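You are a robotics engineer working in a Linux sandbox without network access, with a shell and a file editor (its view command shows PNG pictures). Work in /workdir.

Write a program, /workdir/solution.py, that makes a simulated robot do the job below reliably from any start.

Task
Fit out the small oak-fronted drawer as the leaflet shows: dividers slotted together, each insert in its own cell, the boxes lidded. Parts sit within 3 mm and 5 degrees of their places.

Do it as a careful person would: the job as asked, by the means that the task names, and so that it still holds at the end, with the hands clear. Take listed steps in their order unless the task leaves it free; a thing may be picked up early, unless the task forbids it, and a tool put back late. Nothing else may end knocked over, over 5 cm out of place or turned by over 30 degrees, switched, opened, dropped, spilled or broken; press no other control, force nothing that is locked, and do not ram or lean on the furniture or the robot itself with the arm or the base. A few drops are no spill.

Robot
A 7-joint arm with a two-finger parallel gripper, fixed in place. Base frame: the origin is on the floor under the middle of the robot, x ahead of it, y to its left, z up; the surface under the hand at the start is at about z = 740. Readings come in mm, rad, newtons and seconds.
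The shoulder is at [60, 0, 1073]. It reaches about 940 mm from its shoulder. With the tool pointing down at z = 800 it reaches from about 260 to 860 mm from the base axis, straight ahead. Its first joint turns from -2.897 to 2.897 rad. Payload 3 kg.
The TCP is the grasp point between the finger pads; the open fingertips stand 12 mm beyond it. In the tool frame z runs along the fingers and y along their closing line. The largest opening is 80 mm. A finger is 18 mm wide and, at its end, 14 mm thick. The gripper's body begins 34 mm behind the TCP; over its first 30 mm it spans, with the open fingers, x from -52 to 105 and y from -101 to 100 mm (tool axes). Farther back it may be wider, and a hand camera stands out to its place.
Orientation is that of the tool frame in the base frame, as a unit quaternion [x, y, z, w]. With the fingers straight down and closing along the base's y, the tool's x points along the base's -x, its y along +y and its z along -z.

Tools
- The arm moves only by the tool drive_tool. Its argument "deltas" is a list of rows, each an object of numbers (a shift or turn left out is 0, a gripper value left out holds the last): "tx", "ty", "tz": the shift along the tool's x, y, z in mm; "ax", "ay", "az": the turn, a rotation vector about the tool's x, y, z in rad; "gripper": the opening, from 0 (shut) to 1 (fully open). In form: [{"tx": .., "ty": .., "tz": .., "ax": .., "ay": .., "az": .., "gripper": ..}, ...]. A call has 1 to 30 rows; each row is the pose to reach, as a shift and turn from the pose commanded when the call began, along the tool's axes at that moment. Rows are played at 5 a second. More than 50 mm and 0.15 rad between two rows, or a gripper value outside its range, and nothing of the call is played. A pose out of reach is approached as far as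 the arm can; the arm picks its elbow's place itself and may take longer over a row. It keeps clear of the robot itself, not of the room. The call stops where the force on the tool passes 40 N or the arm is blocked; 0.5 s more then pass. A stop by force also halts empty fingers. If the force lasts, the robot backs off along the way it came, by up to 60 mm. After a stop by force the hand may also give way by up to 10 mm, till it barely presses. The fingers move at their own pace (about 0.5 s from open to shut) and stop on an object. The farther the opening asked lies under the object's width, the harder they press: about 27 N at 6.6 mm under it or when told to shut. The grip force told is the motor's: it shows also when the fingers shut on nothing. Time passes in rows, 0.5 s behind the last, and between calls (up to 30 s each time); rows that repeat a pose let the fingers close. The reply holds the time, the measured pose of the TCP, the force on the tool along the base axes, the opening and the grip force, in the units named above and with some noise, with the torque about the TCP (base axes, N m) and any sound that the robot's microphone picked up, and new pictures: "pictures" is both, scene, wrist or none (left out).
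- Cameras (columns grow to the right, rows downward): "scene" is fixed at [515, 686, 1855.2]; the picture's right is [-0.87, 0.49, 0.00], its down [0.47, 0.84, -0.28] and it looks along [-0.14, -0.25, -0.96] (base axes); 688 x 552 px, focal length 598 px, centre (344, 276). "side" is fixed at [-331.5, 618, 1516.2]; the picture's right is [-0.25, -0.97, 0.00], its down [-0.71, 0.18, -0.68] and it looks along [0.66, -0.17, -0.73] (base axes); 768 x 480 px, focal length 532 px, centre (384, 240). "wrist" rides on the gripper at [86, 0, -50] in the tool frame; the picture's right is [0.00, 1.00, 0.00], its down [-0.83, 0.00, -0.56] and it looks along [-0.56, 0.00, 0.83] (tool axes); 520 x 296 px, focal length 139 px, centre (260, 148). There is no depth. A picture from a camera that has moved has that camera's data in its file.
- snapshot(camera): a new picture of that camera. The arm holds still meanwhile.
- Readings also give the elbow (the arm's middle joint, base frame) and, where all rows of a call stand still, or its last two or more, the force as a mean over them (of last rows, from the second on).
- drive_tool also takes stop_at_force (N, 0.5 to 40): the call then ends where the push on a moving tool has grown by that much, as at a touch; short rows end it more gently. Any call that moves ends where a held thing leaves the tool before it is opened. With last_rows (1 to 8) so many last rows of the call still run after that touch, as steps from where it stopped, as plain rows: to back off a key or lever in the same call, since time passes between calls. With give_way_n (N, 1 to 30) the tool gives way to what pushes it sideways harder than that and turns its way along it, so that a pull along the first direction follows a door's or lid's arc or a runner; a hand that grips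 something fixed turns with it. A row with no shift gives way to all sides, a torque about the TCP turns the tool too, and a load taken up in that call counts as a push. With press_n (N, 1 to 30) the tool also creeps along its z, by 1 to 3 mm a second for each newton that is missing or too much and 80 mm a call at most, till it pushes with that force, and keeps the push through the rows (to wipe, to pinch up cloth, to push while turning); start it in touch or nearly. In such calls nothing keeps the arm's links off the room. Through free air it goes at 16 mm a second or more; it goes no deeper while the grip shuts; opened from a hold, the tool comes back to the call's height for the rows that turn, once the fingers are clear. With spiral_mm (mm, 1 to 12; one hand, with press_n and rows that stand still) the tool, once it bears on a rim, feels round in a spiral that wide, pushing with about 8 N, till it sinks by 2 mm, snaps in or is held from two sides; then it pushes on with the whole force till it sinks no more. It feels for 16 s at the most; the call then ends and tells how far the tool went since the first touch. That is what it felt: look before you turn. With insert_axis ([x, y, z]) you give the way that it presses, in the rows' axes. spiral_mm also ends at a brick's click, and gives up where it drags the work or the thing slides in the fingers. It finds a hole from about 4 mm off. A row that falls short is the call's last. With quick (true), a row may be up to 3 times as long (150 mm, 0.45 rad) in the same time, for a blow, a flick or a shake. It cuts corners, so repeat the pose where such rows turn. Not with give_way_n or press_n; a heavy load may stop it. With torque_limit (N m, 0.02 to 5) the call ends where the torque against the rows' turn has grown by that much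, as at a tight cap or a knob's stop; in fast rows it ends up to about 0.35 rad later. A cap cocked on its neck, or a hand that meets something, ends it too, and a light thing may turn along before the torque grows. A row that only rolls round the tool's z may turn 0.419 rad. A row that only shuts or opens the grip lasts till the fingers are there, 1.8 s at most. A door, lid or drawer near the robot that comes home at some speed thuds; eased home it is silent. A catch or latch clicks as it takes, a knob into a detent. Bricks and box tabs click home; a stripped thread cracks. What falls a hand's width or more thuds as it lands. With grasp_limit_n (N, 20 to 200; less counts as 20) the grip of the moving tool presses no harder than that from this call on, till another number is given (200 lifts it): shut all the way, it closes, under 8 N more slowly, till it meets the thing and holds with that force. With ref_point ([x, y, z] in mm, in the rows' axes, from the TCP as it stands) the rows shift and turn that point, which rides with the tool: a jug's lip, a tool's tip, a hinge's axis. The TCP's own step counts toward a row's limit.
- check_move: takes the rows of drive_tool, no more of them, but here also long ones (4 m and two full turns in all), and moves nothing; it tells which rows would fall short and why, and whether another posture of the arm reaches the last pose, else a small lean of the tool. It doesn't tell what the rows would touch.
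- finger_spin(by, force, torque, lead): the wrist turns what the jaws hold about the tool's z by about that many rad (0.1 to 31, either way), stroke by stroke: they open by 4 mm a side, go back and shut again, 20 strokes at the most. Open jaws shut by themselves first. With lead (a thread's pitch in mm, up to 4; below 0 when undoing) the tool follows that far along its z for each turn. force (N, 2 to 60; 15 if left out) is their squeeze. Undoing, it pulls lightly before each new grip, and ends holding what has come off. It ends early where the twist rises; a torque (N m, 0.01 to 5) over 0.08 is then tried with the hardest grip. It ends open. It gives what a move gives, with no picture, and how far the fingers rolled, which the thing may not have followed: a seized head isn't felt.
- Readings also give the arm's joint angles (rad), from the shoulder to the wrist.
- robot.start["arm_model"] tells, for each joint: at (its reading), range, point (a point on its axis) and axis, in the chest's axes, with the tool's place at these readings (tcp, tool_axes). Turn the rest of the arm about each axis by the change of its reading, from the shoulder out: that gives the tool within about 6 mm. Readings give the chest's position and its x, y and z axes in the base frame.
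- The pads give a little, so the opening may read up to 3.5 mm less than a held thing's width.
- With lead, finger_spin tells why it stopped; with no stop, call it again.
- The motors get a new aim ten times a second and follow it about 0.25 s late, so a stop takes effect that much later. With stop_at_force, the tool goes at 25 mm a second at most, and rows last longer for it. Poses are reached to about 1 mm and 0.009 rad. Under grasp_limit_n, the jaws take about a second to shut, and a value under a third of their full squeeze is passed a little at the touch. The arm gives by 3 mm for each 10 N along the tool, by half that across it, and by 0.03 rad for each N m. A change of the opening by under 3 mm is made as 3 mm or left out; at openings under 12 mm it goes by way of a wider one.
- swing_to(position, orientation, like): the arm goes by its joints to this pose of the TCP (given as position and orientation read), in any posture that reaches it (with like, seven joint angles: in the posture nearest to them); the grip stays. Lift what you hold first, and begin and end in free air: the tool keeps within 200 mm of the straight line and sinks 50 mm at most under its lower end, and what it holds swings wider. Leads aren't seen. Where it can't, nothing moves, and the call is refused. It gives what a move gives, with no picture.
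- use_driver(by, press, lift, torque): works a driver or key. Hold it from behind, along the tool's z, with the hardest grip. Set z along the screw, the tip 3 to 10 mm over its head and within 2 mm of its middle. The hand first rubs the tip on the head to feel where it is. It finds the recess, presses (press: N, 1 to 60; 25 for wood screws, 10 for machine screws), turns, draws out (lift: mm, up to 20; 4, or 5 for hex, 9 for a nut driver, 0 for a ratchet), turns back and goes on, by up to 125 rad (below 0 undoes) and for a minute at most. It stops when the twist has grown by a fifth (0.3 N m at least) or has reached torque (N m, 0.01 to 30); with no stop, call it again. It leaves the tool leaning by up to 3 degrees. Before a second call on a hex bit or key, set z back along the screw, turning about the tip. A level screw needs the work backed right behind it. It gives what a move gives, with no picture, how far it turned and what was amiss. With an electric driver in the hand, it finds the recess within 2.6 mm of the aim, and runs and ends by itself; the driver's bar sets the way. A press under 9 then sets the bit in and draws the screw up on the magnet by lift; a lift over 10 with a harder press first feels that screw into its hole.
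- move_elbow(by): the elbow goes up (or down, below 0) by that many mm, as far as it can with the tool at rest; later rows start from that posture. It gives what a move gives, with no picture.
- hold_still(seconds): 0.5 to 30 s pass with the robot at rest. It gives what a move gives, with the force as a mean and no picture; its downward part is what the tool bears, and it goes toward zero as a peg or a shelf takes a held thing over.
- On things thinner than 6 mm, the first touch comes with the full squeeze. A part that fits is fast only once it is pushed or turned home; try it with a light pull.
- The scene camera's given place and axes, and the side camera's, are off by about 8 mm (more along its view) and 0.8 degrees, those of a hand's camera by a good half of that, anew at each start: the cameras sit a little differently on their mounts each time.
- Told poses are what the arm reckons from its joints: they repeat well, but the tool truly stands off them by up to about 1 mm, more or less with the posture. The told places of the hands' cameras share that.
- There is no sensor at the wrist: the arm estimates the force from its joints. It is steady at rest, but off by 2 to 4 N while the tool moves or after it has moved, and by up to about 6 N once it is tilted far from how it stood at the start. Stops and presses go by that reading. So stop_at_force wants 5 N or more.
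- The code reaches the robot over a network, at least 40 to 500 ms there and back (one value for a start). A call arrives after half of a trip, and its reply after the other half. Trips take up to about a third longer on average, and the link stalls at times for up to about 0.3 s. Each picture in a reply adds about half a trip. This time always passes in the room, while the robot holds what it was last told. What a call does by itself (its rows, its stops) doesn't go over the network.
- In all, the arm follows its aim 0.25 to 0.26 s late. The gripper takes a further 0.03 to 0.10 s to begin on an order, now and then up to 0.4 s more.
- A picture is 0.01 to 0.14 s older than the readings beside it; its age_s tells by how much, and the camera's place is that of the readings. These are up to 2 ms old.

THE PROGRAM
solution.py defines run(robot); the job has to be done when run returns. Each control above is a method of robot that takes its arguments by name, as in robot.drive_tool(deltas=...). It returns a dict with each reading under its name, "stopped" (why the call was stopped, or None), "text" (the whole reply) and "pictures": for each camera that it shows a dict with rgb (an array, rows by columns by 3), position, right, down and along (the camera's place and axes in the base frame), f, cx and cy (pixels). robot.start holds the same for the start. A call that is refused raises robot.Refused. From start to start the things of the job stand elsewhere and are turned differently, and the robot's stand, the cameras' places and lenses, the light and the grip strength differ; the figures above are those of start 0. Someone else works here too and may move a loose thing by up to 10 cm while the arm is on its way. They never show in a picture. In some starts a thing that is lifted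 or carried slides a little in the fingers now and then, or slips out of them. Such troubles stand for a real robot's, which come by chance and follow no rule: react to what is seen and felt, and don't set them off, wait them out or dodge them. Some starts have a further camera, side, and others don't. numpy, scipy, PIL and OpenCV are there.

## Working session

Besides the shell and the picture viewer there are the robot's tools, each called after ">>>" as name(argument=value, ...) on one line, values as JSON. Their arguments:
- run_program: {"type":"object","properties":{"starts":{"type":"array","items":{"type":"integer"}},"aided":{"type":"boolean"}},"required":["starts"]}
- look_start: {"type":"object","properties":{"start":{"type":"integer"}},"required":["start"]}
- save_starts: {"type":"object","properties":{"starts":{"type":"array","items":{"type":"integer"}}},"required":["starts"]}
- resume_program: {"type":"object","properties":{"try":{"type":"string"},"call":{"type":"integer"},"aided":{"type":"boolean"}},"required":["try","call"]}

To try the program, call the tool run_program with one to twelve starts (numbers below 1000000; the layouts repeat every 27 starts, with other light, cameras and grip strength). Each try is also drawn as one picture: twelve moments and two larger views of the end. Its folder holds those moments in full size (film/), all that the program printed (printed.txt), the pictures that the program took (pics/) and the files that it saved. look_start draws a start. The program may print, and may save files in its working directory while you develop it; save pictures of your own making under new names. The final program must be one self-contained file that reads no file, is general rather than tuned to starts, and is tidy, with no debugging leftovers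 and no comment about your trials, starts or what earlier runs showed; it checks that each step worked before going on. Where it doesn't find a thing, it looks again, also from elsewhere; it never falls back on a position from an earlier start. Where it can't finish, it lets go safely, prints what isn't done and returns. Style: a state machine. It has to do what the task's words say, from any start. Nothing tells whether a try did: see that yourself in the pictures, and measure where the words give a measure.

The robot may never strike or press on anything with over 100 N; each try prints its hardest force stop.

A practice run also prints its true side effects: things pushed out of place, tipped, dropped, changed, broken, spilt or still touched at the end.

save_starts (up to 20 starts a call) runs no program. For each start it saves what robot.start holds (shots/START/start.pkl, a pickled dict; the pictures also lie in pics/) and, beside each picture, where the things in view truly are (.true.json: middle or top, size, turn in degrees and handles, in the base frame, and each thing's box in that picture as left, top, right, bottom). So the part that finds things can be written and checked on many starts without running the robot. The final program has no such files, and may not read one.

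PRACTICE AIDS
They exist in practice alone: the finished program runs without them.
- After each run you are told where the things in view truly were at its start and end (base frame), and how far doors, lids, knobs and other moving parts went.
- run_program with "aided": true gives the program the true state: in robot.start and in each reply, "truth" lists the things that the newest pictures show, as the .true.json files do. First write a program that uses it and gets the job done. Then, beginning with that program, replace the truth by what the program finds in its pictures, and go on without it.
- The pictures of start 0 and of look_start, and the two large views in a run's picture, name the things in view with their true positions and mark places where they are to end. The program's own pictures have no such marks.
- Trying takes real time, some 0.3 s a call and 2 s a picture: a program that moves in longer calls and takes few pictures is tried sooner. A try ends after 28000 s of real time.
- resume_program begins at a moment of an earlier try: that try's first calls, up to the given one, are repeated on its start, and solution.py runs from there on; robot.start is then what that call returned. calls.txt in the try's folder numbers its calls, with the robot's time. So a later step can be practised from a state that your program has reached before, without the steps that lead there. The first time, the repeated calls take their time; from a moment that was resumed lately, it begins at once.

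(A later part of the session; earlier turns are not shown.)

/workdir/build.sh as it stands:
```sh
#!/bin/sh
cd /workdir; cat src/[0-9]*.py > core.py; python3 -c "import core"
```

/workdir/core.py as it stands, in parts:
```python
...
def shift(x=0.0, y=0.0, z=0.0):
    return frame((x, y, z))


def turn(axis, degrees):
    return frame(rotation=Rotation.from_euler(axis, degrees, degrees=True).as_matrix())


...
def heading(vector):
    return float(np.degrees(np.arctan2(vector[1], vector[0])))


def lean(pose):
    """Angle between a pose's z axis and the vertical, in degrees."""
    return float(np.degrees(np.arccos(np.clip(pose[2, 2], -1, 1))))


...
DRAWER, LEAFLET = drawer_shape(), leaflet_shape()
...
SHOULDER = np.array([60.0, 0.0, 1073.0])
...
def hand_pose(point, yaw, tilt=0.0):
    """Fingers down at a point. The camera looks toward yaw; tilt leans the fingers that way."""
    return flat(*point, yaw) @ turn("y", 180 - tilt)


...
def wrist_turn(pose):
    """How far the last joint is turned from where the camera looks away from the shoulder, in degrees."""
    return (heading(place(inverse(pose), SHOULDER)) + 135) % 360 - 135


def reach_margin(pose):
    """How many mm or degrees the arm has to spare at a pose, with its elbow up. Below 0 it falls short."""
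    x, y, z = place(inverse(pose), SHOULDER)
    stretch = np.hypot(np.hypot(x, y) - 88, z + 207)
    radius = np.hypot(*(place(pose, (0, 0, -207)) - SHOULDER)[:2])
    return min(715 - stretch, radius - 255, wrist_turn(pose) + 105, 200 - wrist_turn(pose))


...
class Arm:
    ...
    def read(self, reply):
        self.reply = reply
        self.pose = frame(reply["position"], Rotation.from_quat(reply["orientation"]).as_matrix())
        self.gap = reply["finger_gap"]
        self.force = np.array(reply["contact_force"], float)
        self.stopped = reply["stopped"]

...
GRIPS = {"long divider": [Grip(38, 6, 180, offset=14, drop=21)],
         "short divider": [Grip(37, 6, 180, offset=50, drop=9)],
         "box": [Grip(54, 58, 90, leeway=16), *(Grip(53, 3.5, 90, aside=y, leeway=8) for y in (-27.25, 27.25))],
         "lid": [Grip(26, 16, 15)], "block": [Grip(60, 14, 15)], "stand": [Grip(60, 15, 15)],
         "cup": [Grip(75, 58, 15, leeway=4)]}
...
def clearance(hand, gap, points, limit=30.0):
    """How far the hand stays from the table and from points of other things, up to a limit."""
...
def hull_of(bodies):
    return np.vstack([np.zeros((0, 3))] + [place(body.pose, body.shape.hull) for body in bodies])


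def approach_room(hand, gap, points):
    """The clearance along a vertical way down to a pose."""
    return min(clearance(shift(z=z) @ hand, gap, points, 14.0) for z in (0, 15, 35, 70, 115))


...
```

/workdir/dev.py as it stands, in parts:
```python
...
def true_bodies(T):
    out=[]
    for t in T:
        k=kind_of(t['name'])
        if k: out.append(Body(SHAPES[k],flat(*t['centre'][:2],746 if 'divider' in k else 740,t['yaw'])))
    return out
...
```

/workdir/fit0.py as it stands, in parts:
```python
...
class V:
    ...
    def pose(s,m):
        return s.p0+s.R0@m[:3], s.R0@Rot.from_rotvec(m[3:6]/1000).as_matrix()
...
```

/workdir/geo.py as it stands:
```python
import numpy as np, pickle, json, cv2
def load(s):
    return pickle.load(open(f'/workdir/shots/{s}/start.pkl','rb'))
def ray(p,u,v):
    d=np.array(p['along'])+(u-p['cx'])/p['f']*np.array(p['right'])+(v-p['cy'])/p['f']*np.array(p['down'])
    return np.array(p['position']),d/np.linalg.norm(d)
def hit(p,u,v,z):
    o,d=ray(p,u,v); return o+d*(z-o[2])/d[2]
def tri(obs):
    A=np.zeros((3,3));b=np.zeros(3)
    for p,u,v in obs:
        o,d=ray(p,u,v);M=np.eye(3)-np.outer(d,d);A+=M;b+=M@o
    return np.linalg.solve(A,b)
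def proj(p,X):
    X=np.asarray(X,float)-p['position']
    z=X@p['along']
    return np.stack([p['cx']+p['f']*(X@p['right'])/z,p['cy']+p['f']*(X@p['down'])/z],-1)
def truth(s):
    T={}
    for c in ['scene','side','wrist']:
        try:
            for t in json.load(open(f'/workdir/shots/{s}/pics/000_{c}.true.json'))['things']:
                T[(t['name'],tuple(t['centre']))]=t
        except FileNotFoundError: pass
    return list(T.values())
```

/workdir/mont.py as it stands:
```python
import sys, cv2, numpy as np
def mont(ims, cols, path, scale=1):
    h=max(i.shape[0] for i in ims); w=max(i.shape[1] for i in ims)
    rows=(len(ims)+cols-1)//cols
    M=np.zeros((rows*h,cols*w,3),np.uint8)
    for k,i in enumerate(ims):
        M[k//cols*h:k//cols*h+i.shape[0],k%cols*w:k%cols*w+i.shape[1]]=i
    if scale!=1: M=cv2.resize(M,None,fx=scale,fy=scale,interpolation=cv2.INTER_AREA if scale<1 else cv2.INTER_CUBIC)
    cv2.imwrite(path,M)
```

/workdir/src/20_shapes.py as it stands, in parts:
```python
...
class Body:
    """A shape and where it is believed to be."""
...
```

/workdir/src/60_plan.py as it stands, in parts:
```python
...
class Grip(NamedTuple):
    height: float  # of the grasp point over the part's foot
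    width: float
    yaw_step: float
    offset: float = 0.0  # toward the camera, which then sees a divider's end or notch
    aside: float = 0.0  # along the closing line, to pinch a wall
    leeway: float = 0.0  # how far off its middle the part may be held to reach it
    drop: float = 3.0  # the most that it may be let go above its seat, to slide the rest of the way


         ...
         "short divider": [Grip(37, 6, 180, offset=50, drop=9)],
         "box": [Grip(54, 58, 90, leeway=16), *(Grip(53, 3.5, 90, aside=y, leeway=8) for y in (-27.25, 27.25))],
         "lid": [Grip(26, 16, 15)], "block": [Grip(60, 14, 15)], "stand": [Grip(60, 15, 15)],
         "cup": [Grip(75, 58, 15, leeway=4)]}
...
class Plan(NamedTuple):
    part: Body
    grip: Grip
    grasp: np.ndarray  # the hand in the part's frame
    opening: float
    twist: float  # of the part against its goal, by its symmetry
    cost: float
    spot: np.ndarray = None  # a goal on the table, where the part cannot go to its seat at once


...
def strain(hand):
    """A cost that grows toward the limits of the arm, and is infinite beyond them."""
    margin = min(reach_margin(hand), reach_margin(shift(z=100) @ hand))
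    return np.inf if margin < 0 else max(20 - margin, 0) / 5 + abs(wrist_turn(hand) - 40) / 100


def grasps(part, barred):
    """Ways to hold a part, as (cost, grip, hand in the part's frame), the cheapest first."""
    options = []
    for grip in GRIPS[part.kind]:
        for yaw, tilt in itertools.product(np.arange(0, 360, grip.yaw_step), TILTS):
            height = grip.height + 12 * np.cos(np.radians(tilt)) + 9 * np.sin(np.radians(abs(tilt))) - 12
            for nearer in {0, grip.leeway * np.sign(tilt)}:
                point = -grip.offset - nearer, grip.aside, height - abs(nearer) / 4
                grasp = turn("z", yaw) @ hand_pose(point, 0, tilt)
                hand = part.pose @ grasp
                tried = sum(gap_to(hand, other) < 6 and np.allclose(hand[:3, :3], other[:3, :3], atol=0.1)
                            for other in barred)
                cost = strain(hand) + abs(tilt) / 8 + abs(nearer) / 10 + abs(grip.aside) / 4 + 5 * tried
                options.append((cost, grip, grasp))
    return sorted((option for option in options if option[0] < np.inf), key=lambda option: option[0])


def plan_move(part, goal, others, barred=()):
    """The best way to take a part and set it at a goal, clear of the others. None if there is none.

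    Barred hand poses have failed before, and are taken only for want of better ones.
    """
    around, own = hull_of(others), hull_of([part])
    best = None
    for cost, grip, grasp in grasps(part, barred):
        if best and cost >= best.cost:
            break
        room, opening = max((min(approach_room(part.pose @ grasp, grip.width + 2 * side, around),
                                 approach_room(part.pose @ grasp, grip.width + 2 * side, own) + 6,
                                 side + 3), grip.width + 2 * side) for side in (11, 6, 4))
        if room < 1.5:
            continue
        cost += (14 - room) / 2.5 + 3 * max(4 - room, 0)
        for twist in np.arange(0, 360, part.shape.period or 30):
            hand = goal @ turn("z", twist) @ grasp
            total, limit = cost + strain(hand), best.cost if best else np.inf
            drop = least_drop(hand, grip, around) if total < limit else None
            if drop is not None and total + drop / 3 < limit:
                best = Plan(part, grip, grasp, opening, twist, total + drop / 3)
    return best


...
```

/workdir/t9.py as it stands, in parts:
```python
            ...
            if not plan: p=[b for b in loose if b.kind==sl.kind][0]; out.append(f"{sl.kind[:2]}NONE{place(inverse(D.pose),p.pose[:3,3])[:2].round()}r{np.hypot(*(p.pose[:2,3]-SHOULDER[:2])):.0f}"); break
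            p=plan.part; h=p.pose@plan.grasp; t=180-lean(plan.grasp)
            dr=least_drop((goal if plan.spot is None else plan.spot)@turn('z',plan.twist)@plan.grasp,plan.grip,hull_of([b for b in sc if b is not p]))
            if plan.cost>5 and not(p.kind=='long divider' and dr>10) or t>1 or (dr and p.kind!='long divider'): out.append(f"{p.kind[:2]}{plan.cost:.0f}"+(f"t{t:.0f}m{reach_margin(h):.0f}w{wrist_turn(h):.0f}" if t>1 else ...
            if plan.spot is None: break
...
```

```bash
cd /workdir && cat > t11.py <<'E'
from dev import *
import geo,sys
for s in map(int,sys.argv[1:]):
    B=true_bodies(geo.truth(s)); Dp,Lp=pickle.load(open(f'shots/{s}/fixed.pkl','rb')); D=Body(DRAWER,Dp); Lf=Body(LEAFLET,Lp)
    p=max([b for b in B if b.kind=='box'],key=lambda b:np.hypot(*(b.pose[:2,3]-SHOULDER[:2])))
    print(s,p.pose[:3,3],'yaw vs bearing',(heading(p.pose[:3,0])-heading(p.pose[:3,3]-SHOULDER))%90)
    oth=[b for b in B if b is not p]+[D]
    for grip in GRIPS['box']:
      for yaw in range(0,360,90):
        for tilt in (0,20,30,38,46,55,-20,-30,-38,-46,-55):
            height = grip.height + 12 * np.cos(np.radians(tilt)) + 9 * np.sin(np.radians(abs(tilt))) - 12
            nearer=grip.leeway*np.sign(tilt)
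            g=turn('z',yaw)@hand_pose((-nearer,grip.aside,height-abs(nearer)/4),0,tilt); h=p.pose@g
            m=min(reach_margin(h),reach_margin(shift(z=100)@h))
            if m>-12: print(grip.aside,yaw,tilt,'m',round(m),'w',round(wrist_turn(h)),'leaf',[round(clearance(shift(z=z)@h,grip.width+12,hull_of([Lf]))) for z in (0,15,35,70,115)],'oth',round(approach_room(h,grip.width+12,hull_of(oth))),'own',round(approach_room(h,grip.width+12,hull_of([p]))))
E
python3 t11.py 0 3
```

```text
0 [787. 499. 740.] yaw vs bearing 84.53498177201422
0.0 90 -20 m -7 w 173 leaf [-26, -20, -14, -6, 8] oth 14 own 6
0.0 90 -30 m 13 w 172 leaf [-20, -15, -10, -5, 12] oth 14 own 6
0.0 90 -38 m 24 w 171 leaf [-18, -14, -7, -3, 16] oth 14 own 6
0.0 90 -46 m 29 w 168 leaf [-15, -10, -7, -1, 19] oth 14 own 6
0.0 90 -55 m 28 w 162 leaf [-16, -10, -7, 1, 22] oth 14 own 6
0.0 270 20 m -7 w -7 leaf [-26, -20, -14, -6, 8] oth 14 own 6
0.0 270 30 m 13 w -8 leaf [-20, -15, -10, -5, 12] oth 14 own 6
0.0 270 38 m 24 w -9 leaf [-18, -14, -7, -3, 16] oth 14 own 6
0.0 270 46 m 29 w -12 leaf [-15, -10, -7, -1, 19] oth 5 own 6
0.0 270 55 m 28 w -18 leaf [-16, -10, -7, 1, 22] oth -9 own -9
-27.25 90 -30 m 3 w 170 leaf [-25, -25, -20, -8, 1] oth 14 own 6
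-27.25 90 -38 m 14 w 168 leaf [-27, -22, -18, -7, 1] oth 14 own 5
-27.25 90 -46 m 19 w 165 leaf [-25, -22, -17, -8, 2] oth 14 own 3
-27.25 90 -55 m 19 w 158 leaf [-26, -21, -15, -8, 6] oth 14 own 0
-27.25 270 30 m 8 w -5 leaf [-15, -10, -6, 1, 19] oth 14 own 6
-27.25 270 38 m 19 w -6 leaf [-15, -10, -7, 1, 22] oth 14 own 5
-27.25 270 46 m 24 w -8 leaf [-13, -6, -8, 2, 25] oth 8 own 3
-27.25 270 55 m 23 w -12 leaf [-11, -6, -8, 6, 28] oth -10 own -8
27.25 90 -30 m 8 w 175 leaf [-15, -10, -6, 1, 19] oth 14 own 6
27.25 90 -38 m 19 w 174 leaf [-15, -10, -7, 1, 22] oth 14 own 5
27.25 90 -46 m 24 w 172 leaf [-13, -6, -8, 2, 25] oth 14 own 3
27.25 90 -55 m 23 w 168 leaf [-11, -6, -8, 6, 28] oth 4 own 0
27.25 270 30 m 3 w -10 leaf [-25, -25, -20, -8, 1] oth 14 own 6
27.25 270 38 m 14 w -12 leaf [-27, -22, -18, -7, 1] oth 14 own 5
27.25 270 46 m 19 w -15 leaf [-25, -22, -17, -8, 2] oth 10 own 3
27.25 270 55 m 19 w -22 leaf [-26, -21, -15, -8, 6] oth -8 own -8
3 [778. 456. 740.] yaw vs bearing 69.58047205900206
0.0 90 -20 m 19 w 155 leaf [-30, -25, -20, -26, -13] oth 14 own 6
0.0 90 -30 m 39 w 151 leaf [-20, -18, -24, -23, -9] oth 14 own 6
0.0 90 -38 m 49 w 146 leaf [-15, -22, -27, -21, -7] oth 14 own 6
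0.0 90 -46 m 56 w 139 leaf [-17, -25, -25, -20, -8] oth 14 own 6
0.0 90 -55 m 58 w 126 leaf [-21, -25, -26, -18, -8] oth 14 own 6
0.0 270 20 m 19 w -25 leaf [-7, -9, -17, -26, -13] oth 14 own 6
0.0 270 30 m 39 w -29 leaf [-11, -18, -24, -23, -9] oth 14 own 6
0.0 270 38 m 49 w -34 leaf [-15, -22, -27, -21, -7] oth 6 own 6
0.0 270 46 m 56 w -41 leaf [-17, -25, -25, -20, -8] oth 3 own 6
0.0 270 55 m 51 w -54 leaf [-21, -25, -26, -18, -8] oth -9 own -9
-27.25 90 -20 m 2 w 153 leaf [-37, -35, -28, -25, -23] oth 14 own 6
-27.25 90 -30 m 21 w 149 leaf [-29, -24, -18, -27, -19] oth 14 own 6
-27.25 90 -38 m 32 w 144 leaf [-24, -18, -22, -26, -17] oth 14 own 5
-27.25 90 -46 m 39 w 137 leaf [-20, -19, -23, -26, -17] oth 14 own 3
-27.25 90 -55 m 42 w 125 leaf [-15, -21, -26, -27, -14] oth 14 own 0
-27.25 180 -20 m -3 w -103 leaf [-2, -2, -6, -8, -1] oth 14 own 6
-27.25 180 -30 m 2 w -98 leaf [7, 3, 1, 6, 18] oth 14 own 6
-27.25 180 -38 m 5 w -94 leaf [11, 9, 14, 23, 30] oth 14 own 5
-27.25 180 -46 m 6 w -90 leaf [24, 26, 30, 30, 30] oth 14 own 3
-27.25 180 -55 m 5 w -85 leaf [30, 30, 30, 30, 30] oth 14 own 0
-27.25 270 20 m 22 w -23 leaf [0, -6, -12, -12, -5] oth 14 own 6
-27.25 270 30 m 42 w -26 leaf [-8, -10, -17, -16, -5] oth 14 own 6
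-27.25 270 38 m 52 w -31 leaf [-10, -15, -21, -16, -7] oth 13 own 5
-27.25 270 46 m 58 w -38 leaf [-12, -19, -23, -16, -7] oth 10 own 3
-27.25 270 55 m 55 w -50 leaf [-15, -21, -26, -15, -8] oth -8 own -8
27.25 0 20 m -3 w 77 leaf [30, 30, 30, 30, 30] oth 14 own 6
27.25 0 30 m 2 w 82 leaf [30, 30, 30, 30, 30] oth 14 own 6
27.25 0 38 m 5 w 86 leaf [26, 30, 30, 30, 30] oth 14 own 5
27.25 0 46 m 6 w 90 leaf [10, 25, 30, 30, 30] oth 10 own 3
27.25 0 55 m 5 w 95 leaf [-8, 7, 27, 30, 30] oth -8 own -8
27.25 90 -20 m 22 w 157 leaf [-9, -7, -12, -12, -5] oth 14 own 6
27.25 90 -30 m 42 w 154 leaf [-9, -10, -17, -16, -5] oth 14 own 6
27.25 90 -38 m 48 w 149 leaf [-10, -15, -21, -16, -7] oth 14 own 5
27.25 90 -46 m 53 w 142 leaf [-12, -19, -23, -16, -7] oth 14 own 3
27.25 90 -55 m 60 w 130 leaf [-15, -21, -26, -15, -8] oth 8 own 0
27.25 270 20 m 2 w -27 leaf [-21, -17, -13, -25, -23] oth 14 own 6
27.25 270 30 m 21 w -31 leaf [-19, -16, -17, -27, -19] oth 14 own 6
27.25 270 38 m 32 w -36 leaf [-14, -15, -22, -26, -17] oth 14 own 5
27.25 270 46 m 39 w -43 leaf [-15, -19, -23, -26, -17] oth 10 own 3
27.25 270 55 m 42 w -55 leaf [-19, -21, -26, -27, -14] oth -8 own -8
```

```bash
cd /workdir && python3 - <<'E'
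p='/workdir/src/60_plan.py'; s=open(p).read()
s=s.replace('''    aside: float = 0.0  # along the closing line, to pinch a wall
''','''    aside: float = 0.0  # along the closing line, to pinch a wall
    roll: float = 0.0  # of the fingers over that wall, for more reach; the part tips up as they shut
''')
s=s.replace('''         "box": [Grip(54, 58, 90, leeway=16), *(Grip(53, 3.5, 90, aside=y, leeway=8) for y in (-27.25, 27.25))],
''','''         "box": [Grip(54, 58, 90, leeway=16)] + [Grip(52, 3.5, 90, aside=27.25 * side, roll=roll * side)
                                                 for side in (-1, 1) for roll in (0, 12, 24)],
''')
s=s.replace('''    grasp: np.ndarray  # the hand in the part's frame
    opening''','''    take: np.ndarray  # the open hand in the part's frame
    opening''')
s=s.replace('''    spot: np.ndarray = None  # a goal on the table, where the part cannot go to its seat at once
''','''    spot: np.ndarray = None  # a goal on the table, where the part cannot go to its seat at once
''')
s=s.replace('''                grasp = turn("z", yaw) @ hand_pose(point, 0, tilt)
                hand = part.pose @ grasp
''','''                take = turn("z", yaw) @ hand_pose(point, 0, tilt) @ turn("x", grip.roll)
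                hand = part.pose @ take
''').replace('''                cost = strain(hand) + abs(tilt) / 8 + abs(nearer) / 10 + abs(grip.aside) / 4 + 5 * tried
                options.append((cost, grip, grasp))''','''                oddness = (abs(tilt) + abs(grip.roll) + abs(nearer) + 2 * abs(grip.aside)) / 8
                options.append((strain(hand) + oddness + 5 * tried, grip, take))''')
s=s.replace("for cost, grip, grasp in grasps","for cost, grip, take in grasps").replace("approach_room(part.pose @ grasp,","approach_room(part.pose @ take,")
s=s.replace('''hand = goal @ turn("z", twist) @ grasp''','''hand = goal @ turn("z", twist) @ take @ turn("x", -grip.roll)''').replace("Plan(part, grip, grasp, opening","Plan(part, grip, take, opening")
s=s.replace("(cost, grip, hand in the part's frame)","(cost, grip, open hand in the part's frame)")
open(p,'w').write(s)
p='/workdir/t9.py'; s=open(p).read()
s=s.replace("h=p.pose@plan.grasp; t=180-lean(plan.grasp)","h=p.pose@plan.take; t=180-lean(plan.take)").replace("@plan.grasp,","@plan.take@turn('x',-plan.grip.roll),").replace("'WALL' if","f'WALL{plan.grip.roll}' if")
open(p,'w').write(s)
E
./build.sh; (python3 t9.py 0 10 16 > r1.txt & python3 t9.py 3 23 26 > r2.txt; wait); cat r1.txt r2.txt
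```

```text
0 bo16t26m15w87d2WALL24 9
10 sh2d3 sh4d3 sh2d3 bo8t30m19w48d3 cu10t38m1w6 11
16 sh2d3 sh4d3 bo7t30m20w36d3 cu4t30m26w32d2 cu6t38m20w12 12
3 sh2d3 bo6t10m29w6 bo12t16m20w70d2WALL12 cu1t10m40w28 10
23 bo11t30m14w36d3 li5t20m83w-16 15
26 sh2d3 sh4d3 bo7t30m13w187 cu7t38m15w12 12
```

```bash
cd /workdir && cat replay.py; cat t8.py; ls runs/015_start2 | head -20; grep -h survey runs/015*/dbg.txt | grep -v STATE | cut -c1-700 | sed 's/array//g; s/np.float64//g' | head -4; grep -h '^sight' runs/015*/dbg.txt runs/014*/dbg.txt | awk '{print $2}' | sort -n | awk '{a[NR]=$1} END{print NR,a[1],a[int(NR*.02)],a[int(NR*.1)],a[int(NR/2)],a[NR]}'
```

```text
"""replay a logged run with the code that made it, dumping the state at every sight()"""
import sys, pickle, importlib, copy, numpy as np
core=importlib.import_module(sys.argv[1])
class Refused(Exception): pass
class Fake:
    Refused=Refused; log=[0]
    def __init__(s,L): s.L=L; s.i=0; s.start=L[0][2]
    def __getattr__(s,n):
        def f(**k):
            s.i+=1
            if s.i>=len(s.L): raise KeyboardInterrupt
            assert s.L[s.i][0]==n,(s.i,n,s.L[s.i][0]); return s.L[s.i][2]
        return f
for d in sys.argv[2:]:
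    L=pickle.load(open(d+'/log.pkl','rb')); r=Fake(L); out=[]
    class J(core.Job):
        def sight(s,free=()):
            v=core.Job.sight(s,free)
            out.append(dict(call=r.i,pic=s.arm.reply['pictures']['wrist'],pose=v.pose,mount=s.arm.mount,hic=v.hand_in_camera,gap=v.gap,held=s.held,slot=str(s.slot),
                 scene=[(b.kind,b.pose.copy(),b is s.part, b in s.placed) for b in s.scene],tool=s.arm.pose))
            return v
        def survey(s):
            if len(out)>60: raise KeyboardInterrupt
            return core.Job.survey(s)
    core.print=lambda *a:None
    try: J(r).run()
    except (KeyboardInterrupt,ValueError,AssertionError) as e: pass
    pickle.dump(out,open(d+'/sights.pkl','wb')); print(d,r.i,len(L),len(out),flush=True)
from dev import *
import geo,time,sys
def err(b,B):
    t=min((x for x in B if x.kind==b.kind),key=lambda x:gap_to(x.pose,b.pose)); e=to_step(inverse(t.pose)@b.pose); p=b.shape.period or 1e-9
    return f"{b.score:.2f}/{np.hypot(*e[:2]):.1f}/{(np.degrees(e[5])+p/2)%p-p/2:.0f}"
for s in (0,1,3,5,8,10,14):
    L=pickle.load(open(f'runs/007_start{s}/log.pkl','rb')); B=true_bodies(geo.truth(s)); mount,Dp=pickle.load(open(f'runs/007_start{s}/cal.pkl','rb')); D=Body(DRAWER,Dp)
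    V={}
    for t,l in L[1:]:
        if 'wrist' in l['pictures']: V.setdefault(t,[]).append(wview(l,mount))
    t0=time.time(); scene=[D]; vs=V['over']+V['rack']+V['parts'][:2]
    r=find(LEAFLET,vs,scene,place(Dp,(0,200,0)),150,cell=5,count=60,enough=0)
    print(s,'leaf',[(round(b.score,2),to_step(inverse(Dp)@b.pose)[[0,1,5]]*[1,1,57.3]) for b in r],round(time.time()-t0,1)); scene+=r
    t0=time.time()
    for k,n in (('long divider',2),('short divider',3)):
        r=find(SHAPES[k],V['over']+V['rack'],scene,place(Dp,(-300,0,0)),150,n+1,foot=746,cell=2.5,enough=0); scene+=r[:n]
        print('  ',k,[err(b,B) for b in r],round(time.time()-t0,1))
    t0=time.time()
    for k,n in (('box',3),('cup',2),('block',2),('stand',1),('lid',3)):
        r=find(SHAPES[k],V['over']+V['parts'],scene,place(Dp,(200,100,0)),420,n+1,enough=0); scene+=r[:n]
        print('  ',k,[err(b,B) for b in r],round(time.time()-t0,1),flush=True)
calls.txt
dbg.txt
film
film.png
log.pkl
ov001_grasp.jpg
ov002_grasp.jpg
ov003_hand.jpg
ov004_sight.jpg
ov005_hand.jpg
ov006_sight.jpg
ov007_hand.jpg
ov008_sight.jpg
ov009_hand.jpg
ov010_sight.jpg
ov011_hand.jpg
ov012_sight.jpg
ov013_hand.jpg
ov014_sight.jpg
ov015_hand.jpg
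survey 5 [('long divider', 0.85, ([107., 599.])), ('long divider', 0.84, ([196., 509.])), ('short divider', 0.77, ([167., 540.])), ('short divider', 0.72, ([ 77., 628.])), ('short divider', 0.61, ([136., 568.])), ('box', 0.83, ([654., -85.])), ('box', 0.82, ([529., 192.])), ('box', 0.72, ([720., 329.])), ('lid', 0.88, ([439.,  66.])), ('lid', 0.87, ([514.,  -3.])), ('lid', 0.83, ([650., 134.])), ('block', 0.82, ([592.,  41.])), ('block', 0.81, ([780., 204.])), ('stand', 0.72, ([588., 278.])), ('cup', 0.85, ([784.,  80.])), ('cup', 0.84, ([438., 524.]))]
survey 5 [('long divider', 0.85, ([105., 598.])), ('short divider', 0.83, ([166., 539.])), ('short divider', 0.75, ([ 77., 628.])), ('short divider', 0.6, ([136., 568.])), ('box', 0.84, ([654., -85.])), ('box', 0.82, ([529., 192.])), ('box', 0.73, ([720., 329.])), ('lid', 0.88, ([439.,  66.])), ('lid', 0.87, ([514.,  -3.])), ('lid', 0.84, ([650., 134.])), ('block', 0.83, ([592.,  41.])), ('block', 0.81, ([780., 204.])), ('stand', 0.71, ([588., 278.])), ('cup', 0.86, ([784.,  80.])), ('cup', 0.85, ([438., 524.]))]
survey 5 [('long divider', 0.86, ([194., 651.])), ('long divider', 0.75, ([105., 740.])), ('short divider', 0.73, ([135., 710.])), ('short divider', 0.7, ([163., 679.])), ('box', 0.76, ([571., 242.])), ('box', 0.67, ([756., 189.])), ('box', 0.67, ([629.,  39.])), ('lid', 0.79, ([511.,  94.])), ('lid', 0.62, ([485., 192.])), ('lid', 0.5, ([418., 265.])), ('block', 0.79, ([682., 290.])), ('block', 0.79, ([539., 376.])), ('stand', 0.51, ([815., 343.])), ('cup', 0.79, ([601., 491.])), ('cup', 0.78, ([708., 474.]))]
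survey 8 [('long divider', 0.86, ([194., 651.])), ('long divider', 0.75, ([105., 740.])), ('short divider', 0.73, ([135., 710.])), ('short divider', 0.7, ([163., 679.])), ('box', 0.76, ([571., 242.])), ('box', 0.67, ([756., 189.])), ('box', 0.67, ([629.,  39.])), ('lid', 0.79, ([511.,  94.])), ('lid', 0.62, ([485., 192.])), ('lid', 0.5, ([418., 265.])), ('block', 0.79, ([682., 290.])), ('block', 0.79, ([539., 376.])), ('stand', 0.51, ([815., 343.])), ('cup', 0.79, ([601., 491.])), ('cup', 0.78, ([708., 474.]))]
217 0.4 0.45 0.62 0.75 0.83
```

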